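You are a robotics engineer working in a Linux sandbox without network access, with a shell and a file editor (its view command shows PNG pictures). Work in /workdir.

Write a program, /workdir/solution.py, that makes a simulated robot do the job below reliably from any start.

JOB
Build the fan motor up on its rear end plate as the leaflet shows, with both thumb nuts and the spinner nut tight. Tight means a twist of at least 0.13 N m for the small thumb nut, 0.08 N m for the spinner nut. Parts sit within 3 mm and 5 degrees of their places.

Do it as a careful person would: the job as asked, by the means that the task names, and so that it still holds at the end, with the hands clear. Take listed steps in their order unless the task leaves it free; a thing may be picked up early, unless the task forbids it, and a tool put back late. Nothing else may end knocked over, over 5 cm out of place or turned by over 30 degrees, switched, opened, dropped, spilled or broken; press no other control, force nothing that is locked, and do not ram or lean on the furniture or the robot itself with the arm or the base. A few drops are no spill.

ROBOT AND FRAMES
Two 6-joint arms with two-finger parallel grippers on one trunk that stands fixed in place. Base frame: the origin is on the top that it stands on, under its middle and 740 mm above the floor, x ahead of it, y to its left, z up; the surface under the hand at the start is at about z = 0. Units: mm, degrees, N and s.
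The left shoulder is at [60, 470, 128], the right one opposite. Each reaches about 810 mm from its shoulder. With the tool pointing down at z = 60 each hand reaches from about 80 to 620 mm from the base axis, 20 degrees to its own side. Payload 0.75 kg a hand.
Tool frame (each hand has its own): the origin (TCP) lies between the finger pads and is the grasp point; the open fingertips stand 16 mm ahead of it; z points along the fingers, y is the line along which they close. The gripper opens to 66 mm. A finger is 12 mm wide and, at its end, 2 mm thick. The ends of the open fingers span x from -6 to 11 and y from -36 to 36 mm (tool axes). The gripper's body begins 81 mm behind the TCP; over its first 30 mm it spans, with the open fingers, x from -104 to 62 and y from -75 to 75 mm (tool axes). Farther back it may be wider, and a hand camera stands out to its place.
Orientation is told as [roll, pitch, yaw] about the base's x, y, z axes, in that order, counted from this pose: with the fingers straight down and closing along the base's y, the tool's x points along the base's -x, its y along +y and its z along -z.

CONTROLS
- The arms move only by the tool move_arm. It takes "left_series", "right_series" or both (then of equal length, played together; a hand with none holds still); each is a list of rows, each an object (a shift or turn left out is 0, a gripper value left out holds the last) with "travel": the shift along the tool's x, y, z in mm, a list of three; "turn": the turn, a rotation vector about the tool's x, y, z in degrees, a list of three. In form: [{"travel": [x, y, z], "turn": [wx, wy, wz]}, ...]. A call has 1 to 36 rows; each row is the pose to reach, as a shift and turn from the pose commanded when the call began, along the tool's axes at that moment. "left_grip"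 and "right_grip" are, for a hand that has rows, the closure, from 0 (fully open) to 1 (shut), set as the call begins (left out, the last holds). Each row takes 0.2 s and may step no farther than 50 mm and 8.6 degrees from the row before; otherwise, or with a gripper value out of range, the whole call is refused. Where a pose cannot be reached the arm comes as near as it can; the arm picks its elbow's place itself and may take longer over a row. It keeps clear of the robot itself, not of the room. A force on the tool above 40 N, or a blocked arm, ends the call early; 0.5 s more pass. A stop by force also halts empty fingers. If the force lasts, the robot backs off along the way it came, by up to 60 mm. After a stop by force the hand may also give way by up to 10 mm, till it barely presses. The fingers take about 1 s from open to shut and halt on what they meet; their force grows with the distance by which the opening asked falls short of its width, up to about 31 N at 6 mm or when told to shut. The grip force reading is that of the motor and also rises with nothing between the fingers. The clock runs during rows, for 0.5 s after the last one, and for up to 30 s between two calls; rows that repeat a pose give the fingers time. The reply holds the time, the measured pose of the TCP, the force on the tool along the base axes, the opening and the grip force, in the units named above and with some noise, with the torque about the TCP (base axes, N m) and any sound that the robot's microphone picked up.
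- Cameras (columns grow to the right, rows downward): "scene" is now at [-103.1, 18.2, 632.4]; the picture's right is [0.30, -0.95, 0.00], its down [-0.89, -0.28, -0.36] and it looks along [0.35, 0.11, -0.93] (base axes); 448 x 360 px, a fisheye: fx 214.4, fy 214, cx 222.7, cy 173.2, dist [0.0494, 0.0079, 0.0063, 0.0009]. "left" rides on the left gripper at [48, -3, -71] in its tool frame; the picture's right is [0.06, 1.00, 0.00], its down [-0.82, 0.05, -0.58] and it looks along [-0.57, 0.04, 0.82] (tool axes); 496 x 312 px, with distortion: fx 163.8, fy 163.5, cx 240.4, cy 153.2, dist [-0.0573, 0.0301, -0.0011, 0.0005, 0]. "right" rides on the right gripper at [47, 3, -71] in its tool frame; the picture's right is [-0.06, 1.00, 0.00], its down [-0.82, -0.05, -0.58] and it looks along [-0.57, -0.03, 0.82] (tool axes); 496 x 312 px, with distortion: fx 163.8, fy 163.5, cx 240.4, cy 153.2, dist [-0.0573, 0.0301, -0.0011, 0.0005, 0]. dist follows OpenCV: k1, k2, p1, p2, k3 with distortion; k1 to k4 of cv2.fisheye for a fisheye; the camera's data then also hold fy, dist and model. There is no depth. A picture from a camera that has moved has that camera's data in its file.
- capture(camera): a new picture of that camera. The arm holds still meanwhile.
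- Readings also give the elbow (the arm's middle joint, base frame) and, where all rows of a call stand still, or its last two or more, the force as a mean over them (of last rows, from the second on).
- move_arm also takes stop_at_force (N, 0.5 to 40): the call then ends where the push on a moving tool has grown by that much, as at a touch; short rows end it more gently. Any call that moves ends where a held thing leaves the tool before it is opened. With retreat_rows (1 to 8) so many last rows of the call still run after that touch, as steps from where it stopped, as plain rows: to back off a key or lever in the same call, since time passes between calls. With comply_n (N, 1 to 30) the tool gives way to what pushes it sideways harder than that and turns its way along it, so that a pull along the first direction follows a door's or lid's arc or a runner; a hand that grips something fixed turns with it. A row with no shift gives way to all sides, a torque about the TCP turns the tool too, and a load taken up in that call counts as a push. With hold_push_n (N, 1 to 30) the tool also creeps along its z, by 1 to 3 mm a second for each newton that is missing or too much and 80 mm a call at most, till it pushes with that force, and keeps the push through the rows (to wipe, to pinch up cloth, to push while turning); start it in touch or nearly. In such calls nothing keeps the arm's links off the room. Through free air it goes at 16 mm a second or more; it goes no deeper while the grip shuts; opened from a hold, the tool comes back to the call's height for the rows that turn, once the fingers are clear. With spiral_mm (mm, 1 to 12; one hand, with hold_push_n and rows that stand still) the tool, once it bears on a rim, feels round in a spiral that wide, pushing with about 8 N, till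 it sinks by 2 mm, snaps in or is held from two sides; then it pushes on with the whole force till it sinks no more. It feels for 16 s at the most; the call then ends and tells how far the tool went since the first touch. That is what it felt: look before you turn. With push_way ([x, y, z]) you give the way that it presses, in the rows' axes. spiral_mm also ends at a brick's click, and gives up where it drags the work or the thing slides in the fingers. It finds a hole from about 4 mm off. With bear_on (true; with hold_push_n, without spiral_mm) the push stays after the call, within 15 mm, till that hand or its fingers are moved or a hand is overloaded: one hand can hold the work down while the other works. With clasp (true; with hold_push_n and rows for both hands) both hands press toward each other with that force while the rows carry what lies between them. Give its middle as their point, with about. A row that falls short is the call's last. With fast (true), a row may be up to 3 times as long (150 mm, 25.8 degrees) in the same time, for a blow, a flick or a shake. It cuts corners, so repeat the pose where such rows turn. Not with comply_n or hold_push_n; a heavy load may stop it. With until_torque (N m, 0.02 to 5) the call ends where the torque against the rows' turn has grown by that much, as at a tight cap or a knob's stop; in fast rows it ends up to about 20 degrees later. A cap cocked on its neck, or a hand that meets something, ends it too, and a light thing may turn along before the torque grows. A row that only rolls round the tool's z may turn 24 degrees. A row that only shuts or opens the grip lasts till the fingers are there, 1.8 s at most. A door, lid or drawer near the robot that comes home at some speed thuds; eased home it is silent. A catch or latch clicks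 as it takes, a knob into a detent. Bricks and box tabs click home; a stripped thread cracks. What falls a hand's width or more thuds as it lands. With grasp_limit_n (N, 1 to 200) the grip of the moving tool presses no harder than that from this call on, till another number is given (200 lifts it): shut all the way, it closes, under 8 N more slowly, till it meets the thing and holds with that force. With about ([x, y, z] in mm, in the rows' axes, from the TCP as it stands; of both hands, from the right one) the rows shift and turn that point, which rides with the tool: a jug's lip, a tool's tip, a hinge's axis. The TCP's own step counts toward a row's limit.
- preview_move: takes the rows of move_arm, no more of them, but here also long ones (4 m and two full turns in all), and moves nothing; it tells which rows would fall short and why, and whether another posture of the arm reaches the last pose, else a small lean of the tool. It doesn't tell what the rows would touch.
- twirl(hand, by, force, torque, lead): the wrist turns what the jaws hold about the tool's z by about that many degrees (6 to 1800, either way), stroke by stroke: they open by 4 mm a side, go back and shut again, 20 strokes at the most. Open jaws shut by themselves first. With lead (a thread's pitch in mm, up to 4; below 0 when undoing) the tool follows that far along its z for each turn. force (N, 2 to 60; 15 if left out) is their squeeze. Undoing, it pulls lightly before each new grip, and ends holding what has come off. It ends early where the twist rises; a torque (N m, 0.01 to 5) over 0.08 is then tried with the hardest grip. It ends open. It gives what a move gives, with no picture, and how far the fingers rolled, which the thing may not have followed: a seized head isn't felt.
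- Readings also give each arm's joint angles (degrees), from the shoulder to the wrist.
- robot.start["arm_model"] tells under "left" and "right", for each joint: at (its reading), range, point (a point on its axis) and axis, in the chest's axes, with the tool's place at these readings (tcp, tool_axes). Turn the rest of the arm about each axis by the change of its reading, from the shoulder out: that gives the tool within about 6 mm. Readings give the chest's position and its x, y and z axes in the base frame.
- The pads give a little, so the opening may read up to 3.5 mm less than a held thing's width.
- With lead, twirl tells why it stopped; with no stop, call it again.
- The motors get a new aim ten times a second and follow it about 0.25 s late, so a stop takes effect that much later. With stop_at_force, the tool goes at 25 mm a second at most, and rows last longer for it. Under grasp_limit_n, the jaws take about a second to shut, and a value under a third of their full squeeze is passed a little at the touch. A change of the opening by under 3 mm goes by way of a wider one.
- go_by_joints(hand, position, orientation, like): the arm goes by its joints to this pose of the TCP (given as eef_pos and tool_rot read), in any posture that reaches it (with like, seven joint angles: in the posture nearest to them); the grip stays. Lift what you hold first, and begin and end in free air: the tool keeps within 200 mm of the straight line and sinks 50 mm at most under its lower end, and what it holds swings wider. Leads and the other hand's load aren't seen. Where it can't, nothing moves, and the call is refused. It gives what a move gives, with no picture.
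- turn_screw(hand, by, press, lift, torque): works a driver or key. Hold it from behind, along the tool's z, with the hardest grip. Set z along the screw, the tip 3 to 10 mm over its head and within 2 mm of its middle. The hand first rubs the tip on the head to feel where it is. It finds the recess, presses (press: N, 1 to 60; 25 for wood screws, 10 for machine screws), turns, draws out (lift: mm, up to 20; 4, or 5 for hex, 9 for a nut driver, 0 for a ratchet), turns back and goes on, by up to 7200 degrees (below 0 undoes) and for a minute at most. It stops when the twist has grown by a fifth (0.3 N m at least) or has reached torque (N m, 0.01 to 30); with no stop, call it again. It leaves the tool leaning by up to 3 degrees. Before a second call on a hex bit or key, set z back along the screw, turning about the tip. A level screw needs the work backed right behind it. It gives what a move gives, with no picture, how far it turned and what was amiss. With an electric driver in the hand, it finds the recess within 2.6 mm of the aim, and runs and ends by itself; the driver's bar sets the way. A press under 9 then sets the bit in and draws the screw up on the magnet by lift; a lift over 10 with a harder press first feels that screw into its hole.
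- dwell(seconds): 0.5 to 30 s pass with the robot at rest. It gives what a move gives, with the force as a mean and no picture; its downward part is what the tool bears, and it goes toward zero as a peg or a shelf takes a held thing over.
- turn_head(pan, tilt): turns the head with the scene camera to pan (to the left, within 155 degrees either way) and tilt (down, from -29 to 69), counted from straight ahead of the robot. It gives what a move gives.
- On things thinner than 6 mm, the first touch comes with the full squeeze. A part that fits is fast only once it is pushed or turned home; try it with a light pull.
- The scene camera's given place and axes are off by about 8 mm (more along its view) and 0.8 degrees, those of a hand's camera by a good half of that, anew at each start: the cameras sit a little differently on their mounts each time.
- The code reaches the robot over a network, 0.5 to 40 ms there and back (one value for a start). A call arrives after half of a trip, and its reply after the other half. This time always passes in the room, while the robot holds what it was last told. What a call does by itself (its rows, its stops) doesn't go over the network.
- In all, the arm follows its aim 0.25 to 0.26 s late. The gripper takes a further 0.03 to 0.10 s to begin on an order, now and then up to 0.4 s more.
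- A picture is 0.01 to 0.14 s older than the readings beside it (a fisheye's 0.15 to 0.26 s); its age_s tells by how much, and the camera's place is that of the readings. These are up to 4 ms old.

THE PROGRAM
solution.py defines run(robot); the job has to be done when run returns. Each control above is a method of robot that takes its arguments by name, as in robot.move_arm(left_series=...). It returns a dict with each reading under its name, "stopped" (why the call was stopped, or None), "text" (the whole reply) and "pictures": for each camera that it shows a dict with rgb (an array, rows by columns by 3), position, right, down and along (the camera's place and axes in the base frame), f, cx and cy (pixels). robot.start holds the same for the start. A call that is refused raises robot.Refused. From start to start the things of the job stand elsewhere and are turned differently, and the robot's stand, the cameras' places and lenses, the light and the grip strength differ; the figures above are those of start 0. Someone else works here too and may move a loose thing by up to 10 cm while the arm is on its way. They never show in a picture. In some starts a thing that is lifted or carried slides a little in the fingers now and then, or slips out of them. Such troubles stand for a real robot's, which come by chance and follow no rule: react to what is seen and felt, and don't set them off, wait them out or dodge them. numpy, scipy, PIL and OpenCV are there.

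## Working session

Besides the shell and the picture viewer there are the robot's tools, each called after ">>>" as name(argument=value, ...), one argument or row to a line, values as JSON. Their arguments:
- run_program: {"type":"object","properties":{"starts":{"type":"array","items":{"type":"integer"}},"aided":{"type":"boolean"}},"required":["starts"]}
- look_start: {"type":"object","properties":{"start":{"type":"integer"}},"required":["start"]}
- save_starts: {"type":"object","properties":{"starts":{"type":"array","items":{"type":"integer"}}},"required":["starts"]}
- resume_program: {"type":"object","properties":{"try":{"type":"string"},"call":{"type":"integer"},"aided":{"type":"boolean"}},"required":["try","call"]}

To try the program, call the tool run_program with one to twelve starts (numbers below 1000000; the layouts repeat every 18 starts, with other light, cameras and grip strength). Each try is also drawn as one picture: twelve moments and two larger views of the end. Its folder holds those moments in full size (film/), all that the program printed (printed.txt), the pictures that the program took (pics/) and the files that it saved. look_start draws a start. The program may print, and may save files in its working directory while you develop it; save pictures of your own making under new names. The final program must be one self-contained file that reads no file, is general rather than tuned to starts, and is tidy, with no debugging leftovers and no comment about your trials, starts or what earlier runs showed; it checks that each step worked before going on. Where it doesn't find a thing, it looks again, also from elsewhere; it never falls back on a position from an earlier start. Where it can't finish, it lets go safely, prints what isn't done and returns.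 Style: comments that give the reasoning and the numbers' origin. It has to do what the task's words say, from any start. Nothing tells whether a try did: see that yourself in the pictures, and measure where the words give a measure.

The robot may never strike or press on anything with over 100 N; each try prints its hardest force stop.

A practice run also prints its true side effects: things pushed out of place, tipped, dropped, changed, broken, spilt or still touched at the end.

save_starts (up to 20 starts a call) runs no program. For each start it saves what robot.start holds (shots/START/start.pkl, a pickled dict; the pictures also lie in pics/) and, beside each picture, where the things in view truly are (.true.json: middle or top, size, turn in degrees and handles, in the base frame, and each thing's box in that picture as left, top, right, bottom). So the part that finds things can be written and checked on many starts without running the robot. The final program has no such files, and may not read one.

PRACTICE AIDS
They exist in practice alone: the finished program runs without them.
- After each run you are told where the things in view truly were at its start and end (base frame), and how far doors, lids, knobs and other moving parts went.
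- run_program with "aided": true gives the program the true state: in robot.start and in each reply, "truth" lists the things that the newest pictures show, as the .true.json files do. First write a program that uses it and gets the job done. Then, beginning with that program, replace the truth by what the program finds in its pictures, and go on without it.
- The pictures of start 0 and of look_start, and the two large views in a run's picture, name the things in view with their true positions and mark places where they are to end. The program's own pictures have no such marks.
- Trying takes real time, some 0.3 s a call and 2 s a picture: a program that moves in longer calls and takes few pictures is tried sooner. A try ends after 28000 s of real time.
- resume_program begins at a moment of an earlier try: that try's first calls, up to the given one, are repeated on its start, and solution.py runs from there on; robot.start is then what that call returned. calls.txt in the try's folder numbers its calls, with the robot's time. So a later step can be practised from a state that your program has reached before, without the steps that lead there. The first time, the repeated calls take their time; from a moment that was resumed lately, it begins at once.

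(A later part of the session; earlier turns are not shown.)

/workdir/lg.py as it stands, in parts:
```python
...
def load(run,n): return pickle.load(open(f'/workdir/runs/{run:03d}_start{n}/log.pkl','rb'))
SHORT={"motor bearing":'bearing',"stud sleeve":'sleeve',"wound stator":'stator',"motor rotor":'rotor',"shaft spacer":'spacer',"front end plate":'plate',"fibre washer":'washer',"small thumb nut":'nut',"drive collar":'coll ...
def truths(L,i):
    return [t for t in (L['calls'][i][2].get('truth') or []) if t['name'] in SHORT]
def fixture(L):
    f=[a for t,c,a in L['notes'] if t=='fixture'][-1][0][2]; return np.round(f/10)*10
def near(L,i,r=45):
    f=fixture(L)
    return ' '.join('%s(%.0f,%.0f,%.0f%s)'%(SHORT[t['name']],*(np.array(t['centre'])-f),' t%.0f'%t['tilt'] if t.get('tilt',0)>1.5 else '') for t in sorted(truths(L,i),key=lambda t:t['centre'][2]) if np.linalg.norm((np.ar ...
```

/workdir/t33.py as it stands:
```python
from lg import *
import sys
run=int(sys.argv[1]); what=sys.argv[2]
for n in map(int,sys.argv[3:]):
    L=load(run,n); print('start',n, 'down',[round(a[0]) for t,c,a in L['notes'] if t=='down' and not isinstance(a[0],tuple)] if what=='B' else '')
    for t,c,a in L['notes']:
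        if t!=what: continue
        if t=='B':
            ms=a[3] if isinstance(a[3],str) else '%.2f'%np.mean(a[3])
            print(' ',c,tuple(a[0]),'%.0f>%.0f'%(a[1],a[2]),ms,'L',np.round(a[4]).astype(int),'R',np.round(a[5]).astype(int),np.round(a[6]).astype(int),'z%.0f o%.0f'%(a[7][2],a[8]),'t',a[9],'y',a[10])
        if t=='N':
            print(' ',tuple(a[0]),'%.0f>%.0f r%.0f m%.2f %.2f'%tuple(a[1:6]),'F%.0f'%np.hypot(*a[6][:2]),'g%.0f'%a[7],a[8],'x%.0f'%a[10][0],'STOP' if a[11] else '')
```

```bash
cd /workdir && python t33.py 28 N 1 2 17 && python t33.py 28 B 1 2 13 17 | cut -c1-170; cat lg.py; sed -n 150,166p src/j_find.py
```

```text
start 1 down 
  (2.5, 1.0, 0.06, 0, 200) 16>8 r14 m-0.07 -0.13 F1 g30 [15.7, 15.7, 15.7] x0 STOP
  (2.5, 1.0, 0.08, 0, 200) 8>0 r26 m-0.04 0.13 F2 g31 [16.1, 16.1, 15.7] x-0 
  (2.5, 1.0, 0.1, 0, 200) 0>-4 r25 m-0.09 0.14 F3 g31 [15.9, 15.9, 15.9] x-1 
  (2.5, 1.0, 0.115, 0, 200) -4>-6 r25 m-0.03 0.13 F2 g31 [16.1, 16.1, 16.0] x-0 
  (2.5, 1.0, 0.13, 0, 200) -6>-10 r25 m-0.05 0.13 F1 g32 [15.5, 15.5, 16.0] x-0 
  (2.5, 1.0, 0.145, 0, 200) -10>-12 r26 m-0.04 0.12 F1 g31 [16.0, 16.0, 16.1] x-0 
  (2.5, 1.0, 0.16, 0, 200) -12>-16 r25 m-0.06 0.15 F1 g31 [16.0, 16.0, 16.2] x0 
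  (2.5, 3, 0.15, 0, 26) 16>6 r25 m-0.05 0.12 F2 g24 [16.0, 16.0, 16.1] x0 
  (2.5, 3, 0.15, 0, 26) 4>2 r25 m-0.02 0.19 F3 g23 [16.0, 16.0, 16.1] x-0 
  (2.5, 3, 0.15, 0, 26) 2>0 r25 m-0.06 0.12 F2 g24 [15.8, 15.8, 16.1] x0 
  (6.5, 3, 0.15, 0, 26) 0>-6 r23 m-0.06 -0.17 F1 g21 [15.8, 15.8, 14.7] x2 STOP
  (7.5, 3, 0.15, 7, 26) -6>-10 r13 m0.11 -0.15 F14 g25 [15.1, 15.1, 14.7] x2 STOP
  (8.5, 3, 0.15, 13, 26) -10>-12 r26 m0.15 0.07 F25 g23 [15.1, 15.1, 15.4] x-1 
  (8.5, 3, 0.15, 18, 26) -12>-12 r26 m0.17 0.13 F30 g24 [15.8, 15.8, 15.9] x-9 
  (2.5, 3, 0.2, 0, 200) -12>-14 r25 m-0.06 0.24 F2 g31 [15.7, 15.7, 15.6] x-0 
  (8, 3, 0.2, 13, 200) -14>-18 r25 m0.10 0.19 F24 g31 [15.4, 15.4, 15.2] x0 
start 2 down 
  (2.5, 1.0, 0.06, 0, 200) 12>8 r12 m-0.06 -0.14 F2 g25 [16.3, 16.3, 15.8] x-0 STOP
  (2.5, 1.0, 0.08, 0, 200) 8>-16 r25 m-0.08 0.09 F5 g24 [16.0, 16.0, 16.0] x-0 
  (2.5, 1.0, 0.1, 0, 200) -16>-16 r12 m-0.06 -0.16 F6 g24 [15.9, 15.9, 16.0] x0 STOP
  (2.5, 1.0, 0.115, 0, 200) -16>-40 r25 m-0.05 0.12 F2 g24 [15.9, 15.9, 15.8] x-1 
  (2.5, 1.0, 0.13, 0, 200) -40>-64 r25 m-0.02 0.18 F6 g24 [16.2, 16.2, 16.2] x1 
  (2.5, 1.0, 0.145, 0, 200) -64>-66 r25 m-0.07 0.21 F2 g24 [15.8, 15.8, 15.9] x2 
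  (2.5, 1.0, 0.16, 0, 200) -66>-88 r25 m-0.03 0.10 F3 g24 [15.9, 15.9, 15.9] x-1 
  (2.5, 3, 0.15, 0, 26) 14>-8 r25 m-0.02 0.11 F4 g24 [16.1, 16.1, 16.1] x2 
  (2.5, 3, 0.15, 0, 26) -10>-10 r25 m0.03 0.16 F0 g24 [15.9, 15.9, 16.1] x0 
  (2.5, 3, 0.15, 0, 26) -10>-12 r25 m-0.04 0.12 F1 g24 [15.9, 15.9, 15.9] x-0 
  (6.5, 3, 0.15, 0, 26) -12>-12 r12 m-0.01 -0.20 F2 g24 [15.6, 15.6, 15.1] x2 STOP
  (7.5, 3, 0.15, 7, 26) -12>-14 r26 m0.02 0.20 F16 g24 [15.4, 15.4, 15.8] x-2 
  (8.5, 3, 0.15, 13, 26) -14>-24 r24 m0.09 -0.06 F25 g24 [15.1, 15.5, 15.6] x-2 STOP
  (8.5, 3, 0.15, 18, 26) -24>-26 r26 m0.27 0.09 F36 g24 [14.7, 14.8, 16.1] x-4 
  (2.5, 3, 0.2, 0, 200) -26>-26 r25 m-0.07 0.17 F3 g24 [16.0, 16.0, 16.1] x0 
  (8, 3, 0.2, 13, 200) -26>-30 r26 m0.16 0.13 F28 g24 [15.5, 15.5, 15.5] x-1 
start 17 down 
  (2.5, 1.0, 0.06, 0, 200) 12>10 r5 m-0.04 -0.15 F2 g22 [16.1, 16.1, 16.1] x-1 STOP
  (2.5, 1.0, 0.08, 0, 200) 10>2 r26 m-0.11 0.14 F3 g22 [16.3, 16.3, 16.3] x-1 
  (2.5, 1.0, 0.1, 0, 200) 2>-0 r25 m-0.04 0.14 F3 g22 [15.9, 15.9, 15.7] x1 
  (2.5, 1.0, 0.115, 0, 200) -0>-2 r25 m-0.01 0.15 F2 g22 [16.2, 16.2, 15.8] x-1 
  (2.5, 1.0, 0.13, 0, 200) -2>-6 r25 m-0.04 0.19 F3 g22 [15.9, 15.9, 15.9] x-0 
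  (2.5, 1.0, 0.145, 0, 200) -6>-8 r25 m-0.02 0.09 F4 g22 [16.3, 16.3, 15.8] x0 
  (2.5, 1.0, 0.16, 0, 200) -8>-8 r26 m-0.08 0.12 F1 g22 [16.1, 16.1, 16.1] x-0 
  (2.5, 3, 0.15, 0, 26) 10>4 r25 m-0.05 0.08 F1 g22 [16.5, 16.5, 15.9] x-0 
  (2.5, 3, 0.15, 0, 26) 4>2 r25 m-0.04 0.09 F1 g22 [16.1, 16.1, 15.4] x1 
  (2.5, 3, 0.15, 0, 26) 2>0 r25 m-0.05 0.07 F3 g22 [16.0, 16.0, 15.7] x0 
  (6.5, 3, 0.15, 0, 26) 0>-0 r26 m-0.04 0.12 F0 g22 [15.6, 15.6, 14.0] x3 
  (7.5, 3, 0.15, 7, 26) -0>-6 r25 m0.09 0.23 F13 g22 [15.5, 15.4, 14.9] x1 
  (8.5, 3, 0.15, 13, 26) -6>-12 r20 m0.12 -0.03 F21 g22 [15.0, 14.9, 14.5] x1 STOP
  (8.5, 3, 0.15, 18, 26) -12>-12 r26 m0.12 0.01 F30 g22 [15.2, 15.2, 16.1] x-4 
  (2.5, 3, 0.2, 0, 200) -12>-14 r25 m-0.05 0.13 F1 g22 [15.8, 15.8, 15.9] x-0 
  (8, 3, 0.2, 13, 200) -14>-16 r26 m0.08 0.30 F24 g22 [14.9, 14.9, 14.4] x2 
start 1 down [1928, 1730, 1632, 1478, 1286, 1124, 936, 736, 550, 422]
  1319 (0, 0, 0, 0, 60) 422>370 0.08 L 0 R 0 [0 0 0] z-1 o23 t [0, 1] y 167.0
  1327 (0, 12, 0, 0, 60) 370>312 0.10 L [ 1 -1 11] R 0 [0 0 0] z-1 o23 t [0, 1] y 167.0
  1335 (0, 24, 0, 0, 60) 312>252 0.09 L [-5  5 21] R 0 [0 0 0] z0 o23 t [2, 1] y 167.0
  1344 (0, 34, 0, 0, 60) 252>198 0.04 L [-6 10 32] R 0 [0 0 0] z10 o20 t [2, 1] y 168.0
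  1354 (0, 34, 0, 0, -30) 198>224 -0.17 L [-2  4 29] R 0 [0 0 0] z0 o23 t [2, 1] y 170.0
  1363 (0, 0, 10, 0, 60) 224>172 0.07 L 0 R [-5 -6  0] [ 1  4 -2] z1 o23 t [0, 3] y 172.0
  1372 (0, 0, 17, 0, 60) 172>128 0.09 L 0 R [-4 -9 -1] [ 8  8 -4] z0 o23 t [2, 4] y -179.0
  1381 (0, 0, 24, 0, 60) 128>90 0.11 L 0 R [ -2 -11  -1] [15  9 -4] z-0 o23 t [1, 4] y -166.0
  1392 (0, 0, 32, 0, 60) 90>68 0.10 L 0 R [ -1 -11  -1] [24 13 -3] z0 o23 t [1, 3] y -141.0
  1404 (10, 15, 24, 0, 60) 68>16 0.11 L [ 3 -5 13] R [-2 -7  1] [13 13  0] z0 o23 t [2, 2] y -124.0
  1416 (10, 15, 24, 0, -30) 16>44 -0.09 L [ 3 -6 12] R [-4 -7  0] [ 7 16  3] z1 o23 t [2, 2] y -109.0
  1428 (10, 0, 0, 0, 60) 44>18 0.15 L [ 5 -7  3] R 0 [0 0 0] z9 o20 t [3, 3] y -136.0
  1437 (17, 0, 0, 0, 60) 18>12 0.17 L [  5 -10   3] R 0 [0 0 0] z9 o20 t [3, 3] y 174.0
  1446 (24, 0, 0, 0, 60) 12>10 0.16 L [  7 -14   2] R 0 [0 0 0] z9 o20 t [3, 3] y 120.0
  1455 (24, 18, 0, 0, 60) 10>10 0.08 L [-1 -3 15] R 0 [0 0 0] z10 o20 t [1, 2] y 65.0
  1464 (24, 18, 0, 0, -30) 10>8 -0.09 L [ 6 -5  2] R 0 [0 0 0] z9 o0 t [1, 2] y 50.0
  1473 (0, 0, 14, 10, 60) 8>8 0.17 L 0 R [-3 -6  2] [ 4  9 -5] z10 o0 t [3, 2] y 39.0
  1484 (0, 0, 14, 20, 60) 8>8 0.09 L 0 R [ -3 -13   7] [15  4 -7] z9 o0 t [1, 3] y 56.0
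start 2 down [1818, 1596, 1404, 1302, 1224, 1096, 960, 882, 830, 666]
  1329 (0, 0, 0, 0, 60) 666>656 0.07 L 0 R 0 [0 0 0] z-1 o23 t [0, 1] y 116.0
  1337 (0, 12, 0, 0, 60) 656>600 0.09 L [ 2 -5 10] R 0 [0 0 0] z-0 o23 t [1, 1] y 116.0
  1345 (0, 24, 0, 0, 60) 600>540 0.09 L [ 1 -2 16] R 0 [0 0 0] z-0 o23 t [0, 1] y 116.0
  1353 (0, 34, 0, 0, 60) 540>492 0.39 L [-2  2 24] R 0 [0 0 0] z-1 o23 t [1, 2] y 113.0
  1362 (0, 34, 0, 0, -30) 492>520 -0.10 L [-2  3 21] R 0 [0 0 0] z1 o23 t [1, 1] y 120.0
  1371 (10, 0, 0, 0, 60) 520>476 0.06 L [  7 -14   2] R 0 [0 0 0] z1 o23 t [2, 2] y 115.0
  1381 (17, 0, 0, 0, 60) 476>424 0.12 L [ 13 -23   2] R 0 [0 0 0] z0 o23 t [2, 3] y 115.0
  1388 (24, 0, 0, 0, 60) 424>404 stopped in row 2 (left hand): the force  L [ 18 -31   1] R 0 [0 0 0] z1 o23 t [2, 3] y 116.0
  1397 (24, 18, 0, 0, 60) 404>348 0.20 L [ 16 -27  12] R 0 [0 0 0] z-1 o23 t [3, 3] y 116.0
  1406 (24, 18, 0, 0, -30) 348>372 -0.09 L [ 15 -27  12] R 0 [0 0 0] z-0 o23 t [3, 3] y 118.0
  1415 (0, 0, 10, 0, 60) 372>316 0.07 L 0 R [ 0 -3 -2] [-1  3 -7] z0 o23 t [0, 2] y 120.0
  1424 (0, 0, 17, 0, 60) 316>290 0.08 L 0 R [-1 -7  0] [ 3  3 -1] z-0 o23 t [1, 2] y 123.0
  1433 (0, 0, 24, 0, 60) 290>246 0.07 L 0 R [ -1 -10  -1] [ 5  5 -2] z-0 o23 t [1, 3] y 132.0
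  1444 (0, 0, 32, 0, 60) 246>204 0.09 L 0 R [  0 -10  -2] [ 7  8 -3] z-1 o23 t [1, 4] y 141.0
  1456 (10, 15, 24, 0, 60) 204>146 0.10 L [ 4 -9 11] R [-2 -9 -1] [ 5  6 -2] z-1 o23 t [3, 5] y 147.0
  1470 (10, 15, 24, 0, -30) 146>174 -0.09 L [ 4 -7 10] R [-1 -8  0] [ 8  4 -2] z-1 o23 t [2, 4] y 156.0
  1482 (0, 0, 14, 10, 60) 174>116 0.06 L 0 R [-1 -5  1] [ 5  3 -6] z10 o21 t [1, 2] y 163.0
  1492 (0, 0, 14, 20, 60) 116>76 0.08 L 0 R [-1 -4  2] [ -1   7 -15] z11 o20 t [1, 2] y 165.0
start 13 down [1864, 1664, 1450, 1214, 1012, 788, 552, 270, 26]
  1265 (0, 0, 0, 0, 60) 26>24 0.08 L 0 R 0 [0 0 0] z-0 o23 t [0, 1] y -83.0
  1273 (0, 12, 0, 0, 60) 24>20 0.08 L [ 0 -1 12] R 0 [0 0 0] z-0 o23 t [1, 2] y -83.0
  1281 (0, 24, 0, 0, 60) 20>12 0.11 L [-3  3 19] R 0 [0 0 0] z-1 o23 t [1, 1] y -83.0
  1291 (0, 34, 0, 0, 60) 12>8 0.08 L [-1  4 29] R 0 [0 0 0] z0 o23 t [1, 2] y -83.0
  1299 (0, 34, 0, 0, -30) 8>18 -0.32 L [-2  6 28] R 0 [0 0 0] z-2 o24 t [1, 2] y -67.0
  1308 (10, 0, 0, 0, 60) 18>16 0.08 L [  5 -13   2] R 0 [0 0 0] z0 o23 t [2, 3] y -89.0
  1318 (17, 0, 0, 0, 60) 16>-2 0.25 L [ 11 -24   1] R 0 [0 0 0] z-1 o23 t [3, 4] y -92.0
  1327 (24, 0, 0, 0, 60) -2>-2 stopped in row 2 (left hand): the force  L [ 13 -29   1] R 0 [0 0 0] z8 o19 t [3, 4] y -109.0
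  1336 (24, 18, 0, 0, 60) -2>-0 0.42 L [ 10 -22  13] R 0 [0 0 0] z8 o20 t [3, 5] y -155.0
  1345 (24, 18, 0, 0, -30) -0>0 0.06 L [ 14 -30  13] R 0 [0 0 0] z8 o20 t [3, 4] y -127.0
  1354 (0, 0, 10, 0, 60) 0>2 0.12 L 0 R [ 6  0 -2] [ 6  1 -6] z8 o20 t [2, 2] y -127.0
  1364 (0, 0, 17, 0, 60) 2>2 0.11 L 0 R [ 5  0 -1] [ 2  5 -2] z8 o21 t [1, 4] y -131.0
  1377 (0, 0, 24, 0, 60) 2>2 0.10 L 0 R [ 4  0 -2] [-4 10 -4] z1 o23 t [0, 3] y -129.0
  1388 (0, 0, 32, 0, 60) 2>2 0.08 L 0 R [ 6 -4 -2] [ 3  8 -4] z0 o23 t [1, 3] y -127.0
  1400 (10, 15, 24, 0, 60) 2>0 0.09 L [ 3 -8 12] R [ 5 -1 -2] [ 2  7 -2] z0 o23 t [2, 5] y -128.0
  1413 (10, 15, 24, 0, -30) 0>0 -0.08 L [ 3 -6 12] R [ 6 -1 -2] [ 6  6 -2] z0 o23 t [2, 2] y -124.0
  1425 (0, 0, 14, 10, 60) 0>2 0.07 L 0 R [ 2 -1  3] [ 3  6 -4] z1 o23 t [0, 2] y -122.0
  1434 (0, 0, 14, 20, 60) 2>2 0.07 L 0 R [1 1 2] [ -4   9 -13] z0 o23 t [0, 1] y -157.0
start 17 down [1976, 1726, 1456, 1312, 1238, 1016, 784, 578, 336, 152]
  1243 (0, 0, 0, 0, 60) 152>100 0.08 L 0 R 0 [0 0 0] z-0 o23 t [1, 3] y 17.0
  1251 (0, 12, 0, 0, 60) 100>40 0.07 L [ 0 -2 12] R 0 [0 0 0] z-0 o23 t [1, 3] y 17.0
  1259 (0, 24, 0, 0, 60) 40>10 0.14 L [-4  3 21] R 0 [0 0 0] z-1 o23 t [1, 2] y 12.0
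  1270 (0, 34, 0, 0, 60) 10>10 0.35 L [-4  3 28] R 0 [0 0 0] z-1 o23 t [1, 2] y -23.0
  1279 (0, 34, 0, 0, -30) 10>10 -0.19 L [-2  5 30] R 0 [0 0 0] z8 o22 t [3, nan] y nan
  1290 (0, 0, 10, 0, 60) 10>10 0.09 L 0 R [ 4  4 -1] [-4  7 -5] z-1 o23 t [1, 1] y -19.0
  1299 (0, 0, 17, 0, 60) 10>10 0.07 L 0 R [-2 -7 -1] [ 3  3 -2] z-1 o23 t [1, 2] y -14.0
  1308 (0, 0, 24, 0, 60) 10>10 0.09 L 0 R [-1 -8 -1] [ 3  6 -3] z-1 o23 t [1, 3] y -8.0
  1319 (0, 0, 32, 0, 60) 10>12 0.08 L 0 R [ -1 -11  -2] [ 6  7 -4] z-0 o23 t [2, 4] y -5.0
  1332 (10, 15, 24, 0, 60) 12>-2 0.10 L [ 4 -6 13] R [-1 -8 -2] [ 6  4 -3] z-0 o23 t [2, 5] y -2.0
  1347 (10, 15, 24, 0, -30) -2>-2 -0.12 L [ 4 -7 11] R [ -2 -10  -1] [ 7  3 -3] z-1 o23 t [2, 5] y 1.0
  1359 (10, 0, 0, 0, 60) -2>-2 0.09 L [  8 -13   2] R 0 [0 0 0] z1 o23 t [2, 4] y -12.0
  1368 (17, 0, 0, 0, 60) -2>-6 0.21 L [ 10 -15   2] R 0 [0 0 0] z8 o20 t [3, 5] y -20.0
  1377 (24, 0, 0, 0, 60) -6>-8 0.39 L [ 14 -24   1] R 0 [0 0 0] z9 o20 t [3, 5] y -64.0
  1386 (24, 18, 0, 0, 60) -8>-14 0.21 L [  5 -12  13] R 0 [0 0 0] z9 o21 t [3, 4] y -108.0
  1398 (24, 18, 0, 0, -30) -14>-14 -0.06 L [ 13 -22  12] R 0 [0 0 0] z-0 o23 t [3, 4] y -100.0
  1407 (0, 0, 14, 10, 60) -14>-14 0.07 L 0 R [ 2 -5  2] [12  0 -6] z8 o21 t [2, 1] y -93.0
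  1417 (0, 0, 14, 20, 60) -14>-14 0.07 L 0 R [0 0 2] [ -6  10 -13] z9 o21 t [1, 1] y -91.0
import pickle, numpy as np
np.set_printoptions(precision=2,suppress=True,linewidth=220)
def load(run,n): return pickle.load(open(f'/workdir/runs/{run:03d}_start{n}/log.pkl','rb'))
SHORT={"motor bearing":'bearing',"stud sleeve":'sleeve',"wound stator":'stator',"motor rotor":'rotor',"shaft spacer":'spacer',"front end plate":'plate',"fibre washer":'washer',"small thumb nut":'nut',"drive collar":'collar',"fan impeller":'impeller',"spinner nut":'spinner'}
def truths(L,i):
    return [t for t in (L['calls'][i][2].get('truth') or []) if t['name'] in SHORT]
def fixture(L):
    f=[a for t,c,a in L['notes'] if t=='fixture'][-1][0][2]; return np.round(f/10)*10
def near(L,i,r=45):
    f=fixture(L)
    return ' '.join('%s(%.0f,%.0f,%.0f%s)'%(SHORT[t['name']],*(np.array(t['centre'])-f),' t%.0f'%t['tilt'] if t.get('tilt',0)>1.5 else '') for t in sorted(truths(L,i),key=lambda t:t['centre'][2]) if np.linalg.norm((np.array(t['centre'])-f)[:2])<r and t['centre'][2]>15)


def across_rail(views, thing):
    """The direction (degrees) across the rail that a thing lies on, from the edges next to it."""
    patch = Patch(views, thing.position[:2] - 20, thing.position[:2] + 20)
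    distance = np.linalg.norm(patch.place(np.moveaxis(np.indices(patch.size), 0, -1)) - thing.position[:2], axis=-1)
    return np.angle(patch.edges(RAIL)[(distance > 9) & (distance < 17)].mean(), deg=True) / 2


def blade_gap(view, impeller):
    """The direction (degrees) of a gap between the impeller's five blades."""
    points = circle(CENTRE, 52, 6, 2.0)[:, :3] + impeller.position
    points = points[view.shows(points)]
    red, green, _ = np.log(sample(view.rgb, view.project(points)) + 8.0).T
    angles = np.arctan2(*(points - impeller.position).T[1::-1])
    # The blades are blue-green, and nothing under them is.
    return np.angle((np.exp(5j * angles) * (red - green - np.mean(red - green))).sum(), deg=True) / 5
```

```bash
cd /workdir && cat > t34.py <<'E'
from lg import *
import sys
run=int(sys.argv[1])
for n in map(int,sys.argv[2:]):
    L=load(run,n); f=fixture(L)
    print('start',n)
    idx=[c for t,c,a in L['notes'] if t=='B']
    for c in idx[:1]+idx[5:10]:
        for i in (c,c+1,c+2):
            ts=[t for t in truths(L,i) if t['name'] in('spinner nut','fan impeller','motor rotor') and np.linalg.norm((np.array(t['centre'])-f)[:2])<20]
            print('  ',i,' '.join('%s(%.0f,%.0f,%.0f t%.0f)'%(SHORT[t['name']][:3],*(np.array(t['centre'])-f),t.get('tilt',0)) for t in ts),end=' |')
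        print()
    print(near(L,len(L['calls'])-1))
E
python t34.py 28 13 17 3
```

```text
start 13
   1265 rot(0,0,55 t0) imp(0,1,100 t1) spi(0,0,123 t0) |   1266 rot(0,0,55 t0) imp(0,1,100 t1) spi(0,0,123 t0) |   1267 rot(0,0,55 t0) imp(0,1,100 t1) spi(0,0,123 t0) |
   1308 rot(0,1,55 t2) imp(-1,3,100 t3) spi(-1,3,123 t2) |   1309 rot(0,1,55 t2) imp(-1,3,100 t3) spi(-1,3,123 t2) |   1310 rot(0,0,55 t1) imp(-1,1,100 t2) spi(-1,1,123 t1) |
   1318 rot(-1,2,55 t3) imp(-2,4,100 t4) spi(-3,5,123 t3) |   1319 rot(-1,1,55 t3) imp(-2,4,100 t4) spi(-2,4,123 t3) |   1320 rot(-1,1,55 t2) imp(-2,2,100 t4) spi(-2,3,123 t2) |
   1327 rot(-1,1,55 t3) imp(-2,3,100 t4) spi(-2,4,123 t3) |   1328 rot(-1,1,55 t3) imp(-2,3,100 t4) spi(-2,4,123 t3) |   1329 rot(-1,1,55 t2) imp(-1,2,100 t4) spi(-2,3,123 t2) |
   1336 rot(-1,2,55 t3) imp(-2,4,100 t5) spi(-3,5,123 t3) |   1337 rot(-1,2,55 t3) imp(-2,3,100 t4) spi(-2,5,123 t3) |   1338 rot(0,0,55 t0) imp(0,0,100 t1) spi(0,1,123 t0) |
   1345 rot(-1,2,55 t3) imp(-1,4,100 t4) spi(-2,5,123 t3) |   1346 rot(-1,2,55 t3) imp(-1,4,100 t4) spi(-1,5,123 t3) |   1347 rot(0,0,55 t1) imp(-1,1,100 t2) spi(-1,1,123 t1) |
stator(0,0,26) rotor(0,1,55) plate(0,0,56) nut(23,-23,66) collar(0,1,84) impeller(0,1,100) spinner(0,1,123)
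start 17
   1243 rot(10,-9,55 t1) imp(10,-9,100 t3) spi(10,-9,123 t1) |   1244 rot(10,-9,55 t1) imp(10,-9,100 t3) spi(10,-8,123 t1) |   1245 rot(10,-9,55 t1) imp(10,-9,100 t3) spi(10,-8,123 t1) |
   1290 rot(10,-10,55 t1) imp(9,-9,100 t1) spi(9,-9,123 t1) |   1291 rot(10,-10,55 t1) imp(10,-9,100 t1) spi(9,-9,123 t1) |   1292 rot(10,-10,55 t1) imp(10,-9,100 t1) spi(9,-9,123 t1) |
   1299 rot(10,-10,55 t1) imp(10,-9,100 t2) spi(10,-9,123 t1) |   1300 rot(10,-10,55 t1) imp(10,-9,100 t2) spi(10,-9,123 t1) |   1301 rot(10,-10,55 t1) imp(10,-9,100 t3) spi(10,-9,123 t1) |
   1308 rot(10,-10,55 t1) imp(9,-9,100 t3) spi(9,-8,123 t1) |   1309 rot(10,-10,55 t1) imp(9,-9,100 t3) spi(9,-8,123 t1) |   1310 rot(10,-10,55 t1) imp(9,-9,100 t4) spi(9,-8,123 t1) |
   1319 rot(10,-9,55 t2) imp(9,-8,100 t4) spi(9,-8,123 t2) |   1320 rot(10,-9,55 t2) imp(9,-8,100 t4) spi(9,-8,123 t2) |   1321 rot(10,-9,55 t2) imp(9,-8,100 t4) spi(9,-8,123 t2) |
   1332 rot(9,-9,55 t2) imp(8,-7,100 t5) spi(8,-7,123 t2) |   1333 rot(9,-9,55 t2) imp(8,-7,100 t5) spi(8,-7,123 t2) |   1334 rot(9,-9,55 t2) imp(8,-7,100 t5) spi(8,-7,123 t2) |
stator(10,-10,26) rotor(10,-10,55) plate(10,-10,56) collar(10,-10,84) impeller(10,-10,100) spinner(10,-10,123)
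start 3
   1270 rot(0,0,55 t0) imp(0,0,100 t1) spi(0,0,125 t0) |   1271 rot(0,0,55 t0) imp(0,0,100 t1) spi(0,0,125 t0) |   1272 rot(0,0,55 t0) imp(0,0,100 t1) spi(0,0,125 t0) |
   1315 rot(0,1,55 t2) imp(-1,2,97 t2) spi(-2,3,125 t2) |   1316 rot(0,1,55 t2) imp(-1,2,97 t2) spi(-2,2,125 t2) |   1317 rot(0,0,55 t0) imp(0,-1,96 t0) spi(0,0,124 t0) |
   1323 rot(-1,1,55 t3) imp(-2,3,96 t3) spi(-3,4,124 t3) |   1324 rot(-1,1,55 t3) imp(-2,3,96 t3) spi(-3,4,124 t3) |   1325 rot(0,0,55 t0) imp(0,0,96 t0) spi(0,0,124 t0) |
   1332 rot(-1,2,55 t3) imp(-3,3,96 t3) spi(-4,5,124 t3) |   1333 rot(-1,1,55 t3) imp(-2,3,96 t3) spi(-3,4,124 t3) |   1334 rot(0,0,55 t1) imp(-1,0,96 t1) spi(-1,1,124 t1) |
   1343 rot(-1,1,55 t3) imp(-3,3,95 t3) spi(-4,4,124 t3) |   1344 rot(-1,1,55 t3) imp(-2,3,95 t3) spi(-3,4,124 t3) |   1345 rot(0,1,55 t1) imp(0,2,95 t1) spi(0,2,124 t1) |
   1352 rot(-1,1,55 t3) imp(-2,3,95 t3) spi(-3,4,124 t3) |   1353 rot(-1,1,55 t3) imp(-2,3,95 t3) spi(-3,4,124 t3) |   1354 rot(0,0,55 t1) imp(0,1,95 t1) spi(-1,1,124 t1) |
stator(0,0,26) rotor(0,0,55) plate(0,0,56) nut(-23,23,66) impeller(0,0,94) spinner(0,0,124)
```

```bash
cd /workdir && cp -r src src_bak_1600 && grep -h "stopped in row" runs/028_start2/log.txt | head -3 | cut -c1-300; python - <<'E'
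import pickle
for n in (2,13,1):
    L=pickle.load(open(f'/workdir/runs/028_start{n}/log.pkl','rb'))
    print({c[2]['stopped'] for c in L['calls'] if c[2].get('stopped')})
E
cat ed.py; grep -n "WORK_YAW =" -B3 -A3 src/*.py; grep -n "def shoulder" -A4 src/b_kin.py; grep -n "def tool_axes" -A6 src/b_kin.py; grep -n "circle(\|sample(" src/*.py | head -20
```

```text
850 1127s N [2.50 1.00 0.06 0 200] 11.50 8.50 11.91 -0.06 -0.14 [0.50 1.50 3.40] 24.60 [16.30 16.30 15.80] [-1.36  0.42 -2.16] [-0.31  0.04 -1.3 ] stopped in row 15 (left hand): the torque grew by the amount asked; the commanded pose is now the measured one
867 1160s N [2.50 1.00 0.10 0 200] -15.50 -16.50 11.69 -0.06 -0.16 [-2.30 5.00 0.70] 24.30 [15.90 15.90 16.00] [ 0.09 -0.81 -0.49] [0.4  0.42 0.2 ] stopped in row 15 (left hand): the torque grew by the amount asked; the commanded pose is now the measured one
1089 1544s N [6.50 3 0.15 0 26] -11.50 -11.50 11.71 -0.01 -0.20 [0.00 1.90 3.70] 23.60 [15.60 15.60 15.10] [-0.5  -0.81 -1.44] [ 1.9   1.54 -0.93] stopped in row 5 (left hand): the torque grew by the amount asked; the commanded pose is now the measured one
{'stopped in row 5 (left hand): the torque grew by the amount asked; the commanded pose is now the measured one', 'stopped in row 15 (left hand): the torque grew by the amount asked; the commanded pose is now the measured one', 'stopped in row 10 (left hand): the torque grew by the amount asked; the commanded pose is now the measured one', 'stopped in row 2 (left hand): the force on the tool passed its limit at 40 N (the readings are from after the stop); the commanded pose is now the measured one'}
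{'stopped in row 11 (left hand): the torque grew by the amount asked; the commanded pose is now the measured one', 'stopped in row 28 (left hand): the torque grew by the amount asked; the commanded pose is now the measured one', 'stopped in row 8 (left hand): the torque grew by the amount asked; the commanded pose is now the measured one', 'stopped in row 3 (left hand): the torque grew by the amount asked; the commanded pose is now the measured one', 'stopped in row 2 (left hand): the force on the tool passed its limit at 40 N (the readings are from after the stop); the commanded pose is now the measured one', 'stopped in row 13 (left hand): the torque grew by the amount asked; the commanded pose is now the measured one'}
{'stopped in row 6 (left hand): the torque grew by the amount asked; the commanded pose is now the measured one', 'stopped in row 9 (left hand): the torque grew by the amount asked; the commanded pose is now the measured one', 'stopped in row 17 (left hand): the torque grew by the amount asked; the commanded pose is now the measured one'}
def sub(f,a,b,n=1):
    s=open(f).read(); assert a in s,(f,a); assert n==0 or s.count(a)==n,(f,a,s.count(a)); open(f,'w').write(s.replace(a,b))
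src/k_bench.py-3-# ------------------------------------------------------------------ planning
src/k_bench.py-4-
src/k_bench.py-5-TABLE = np.array([[-40.0, -440.0], [620.0, 600.0]])     # the corners of what the hands can reach of it
src/k_bench.py:6:WORK_YAW = -45.0        # against the rear plate: the fingers then open across the line of studs and shaft
src/k_bench.py-7-
src/k_bench.py-8-
src/k_bench.py-9-def mid_table(tip):
43:def shoulder(side):
44-    return np.array([60.0, 470.0 * SIGN[side], 128.0])
45-
46-
47-def forward(side, q):
35:def tool_axes(yaw, pitch=0.0, roll=0.0):
36-    return Rotation.from_euler("xyz", [roll, pitch, yaw], degrees=True).as_matrix() @ DOWN
37-
38-
39-def wrap(angle, period=360.0):
40-    return (angle + period / 2) % period - period / 2
41-
src/c_view.py:71:        return ahead & (sample(self.free(), self.project(points), cv2.INTER_NEAREST) > 0)
src/c_view.py:78:            self._table = np.median(sample(self.rgb, self.project(spots[order[:500]])), axis=0)
src/c_view.py:91:def sample(image, pixels, how=cv2.INTER_LINEAR):
src/e_shapes.py:5:def circle(centre, radius, height, spacing):
src/e_shapes.py:60:        sides = circle((0, 0), 1, 0, 2 * np.pi / 24.5)[:, :3]
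src/e_shapes.py:65:        found = [circle(self.at, ring / 2, self.top, spacing) for ring in self.rings]
src/e_shapes.py:67:            rim = circle(self.at, self.corner, height, spacing)
src/e_shapes.py:69:            found += [rim] + [circle(hole, hole[2] / 2, height, spacing) for hole in self.holes]
src/e_shapes.py:94:        return [circle(self.at, self.corner * part, z, 4.0) for part in (1, 0.75, 0.5) for z in (self.bottom, self.top)]
src/e_shapes.py:103:        rings = [circle((0, 0), np.cos(tilt), np.sin(tilt), 0.4)[:, :3] for tilt in (0, 0.4, 0.8, 1.2)]
src/e_shapes.py:111:        outline = circle((0, 0), np.sqrt(1 - distance**-2), 1 / distance, spacing / self.radii[0])
src/f_edges.py:15:    xx, xy, yy = np.moveaxis(sample(view.tensor(), pixels), -1, 0)
src/i_room.py:32:    return np.vstack([circle((x, y), radius, z, 10.0)[:, :3] for z in np.arange(top, 0, -15.0)])
src/j_find.py:66:    rim = circle(CENTRE, 12, thing.kind.rings[0], 10.0)[:, :3] @ thing.axes.T + thing.position
src/j_find.py:74:    points = circle(CENTRE, diameter / 2, height, 2.0)[:, :3] @ thing.axes.T + thing.position
src/j_find.py:76:    red, green, blue = np.median([np.log((sample(view.rgb, view.project(points)).mean(0) + 8) / (view.table_colour() + 8))
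src/j_find.py:161:    points = circle(CENTRE, 52, 6, 2.0)[:, :3] + impeller.position
src/j_find.py:163:    red, green, _ = np.log(sample(view.rgb, view.project(points)) + 8.0).T
```

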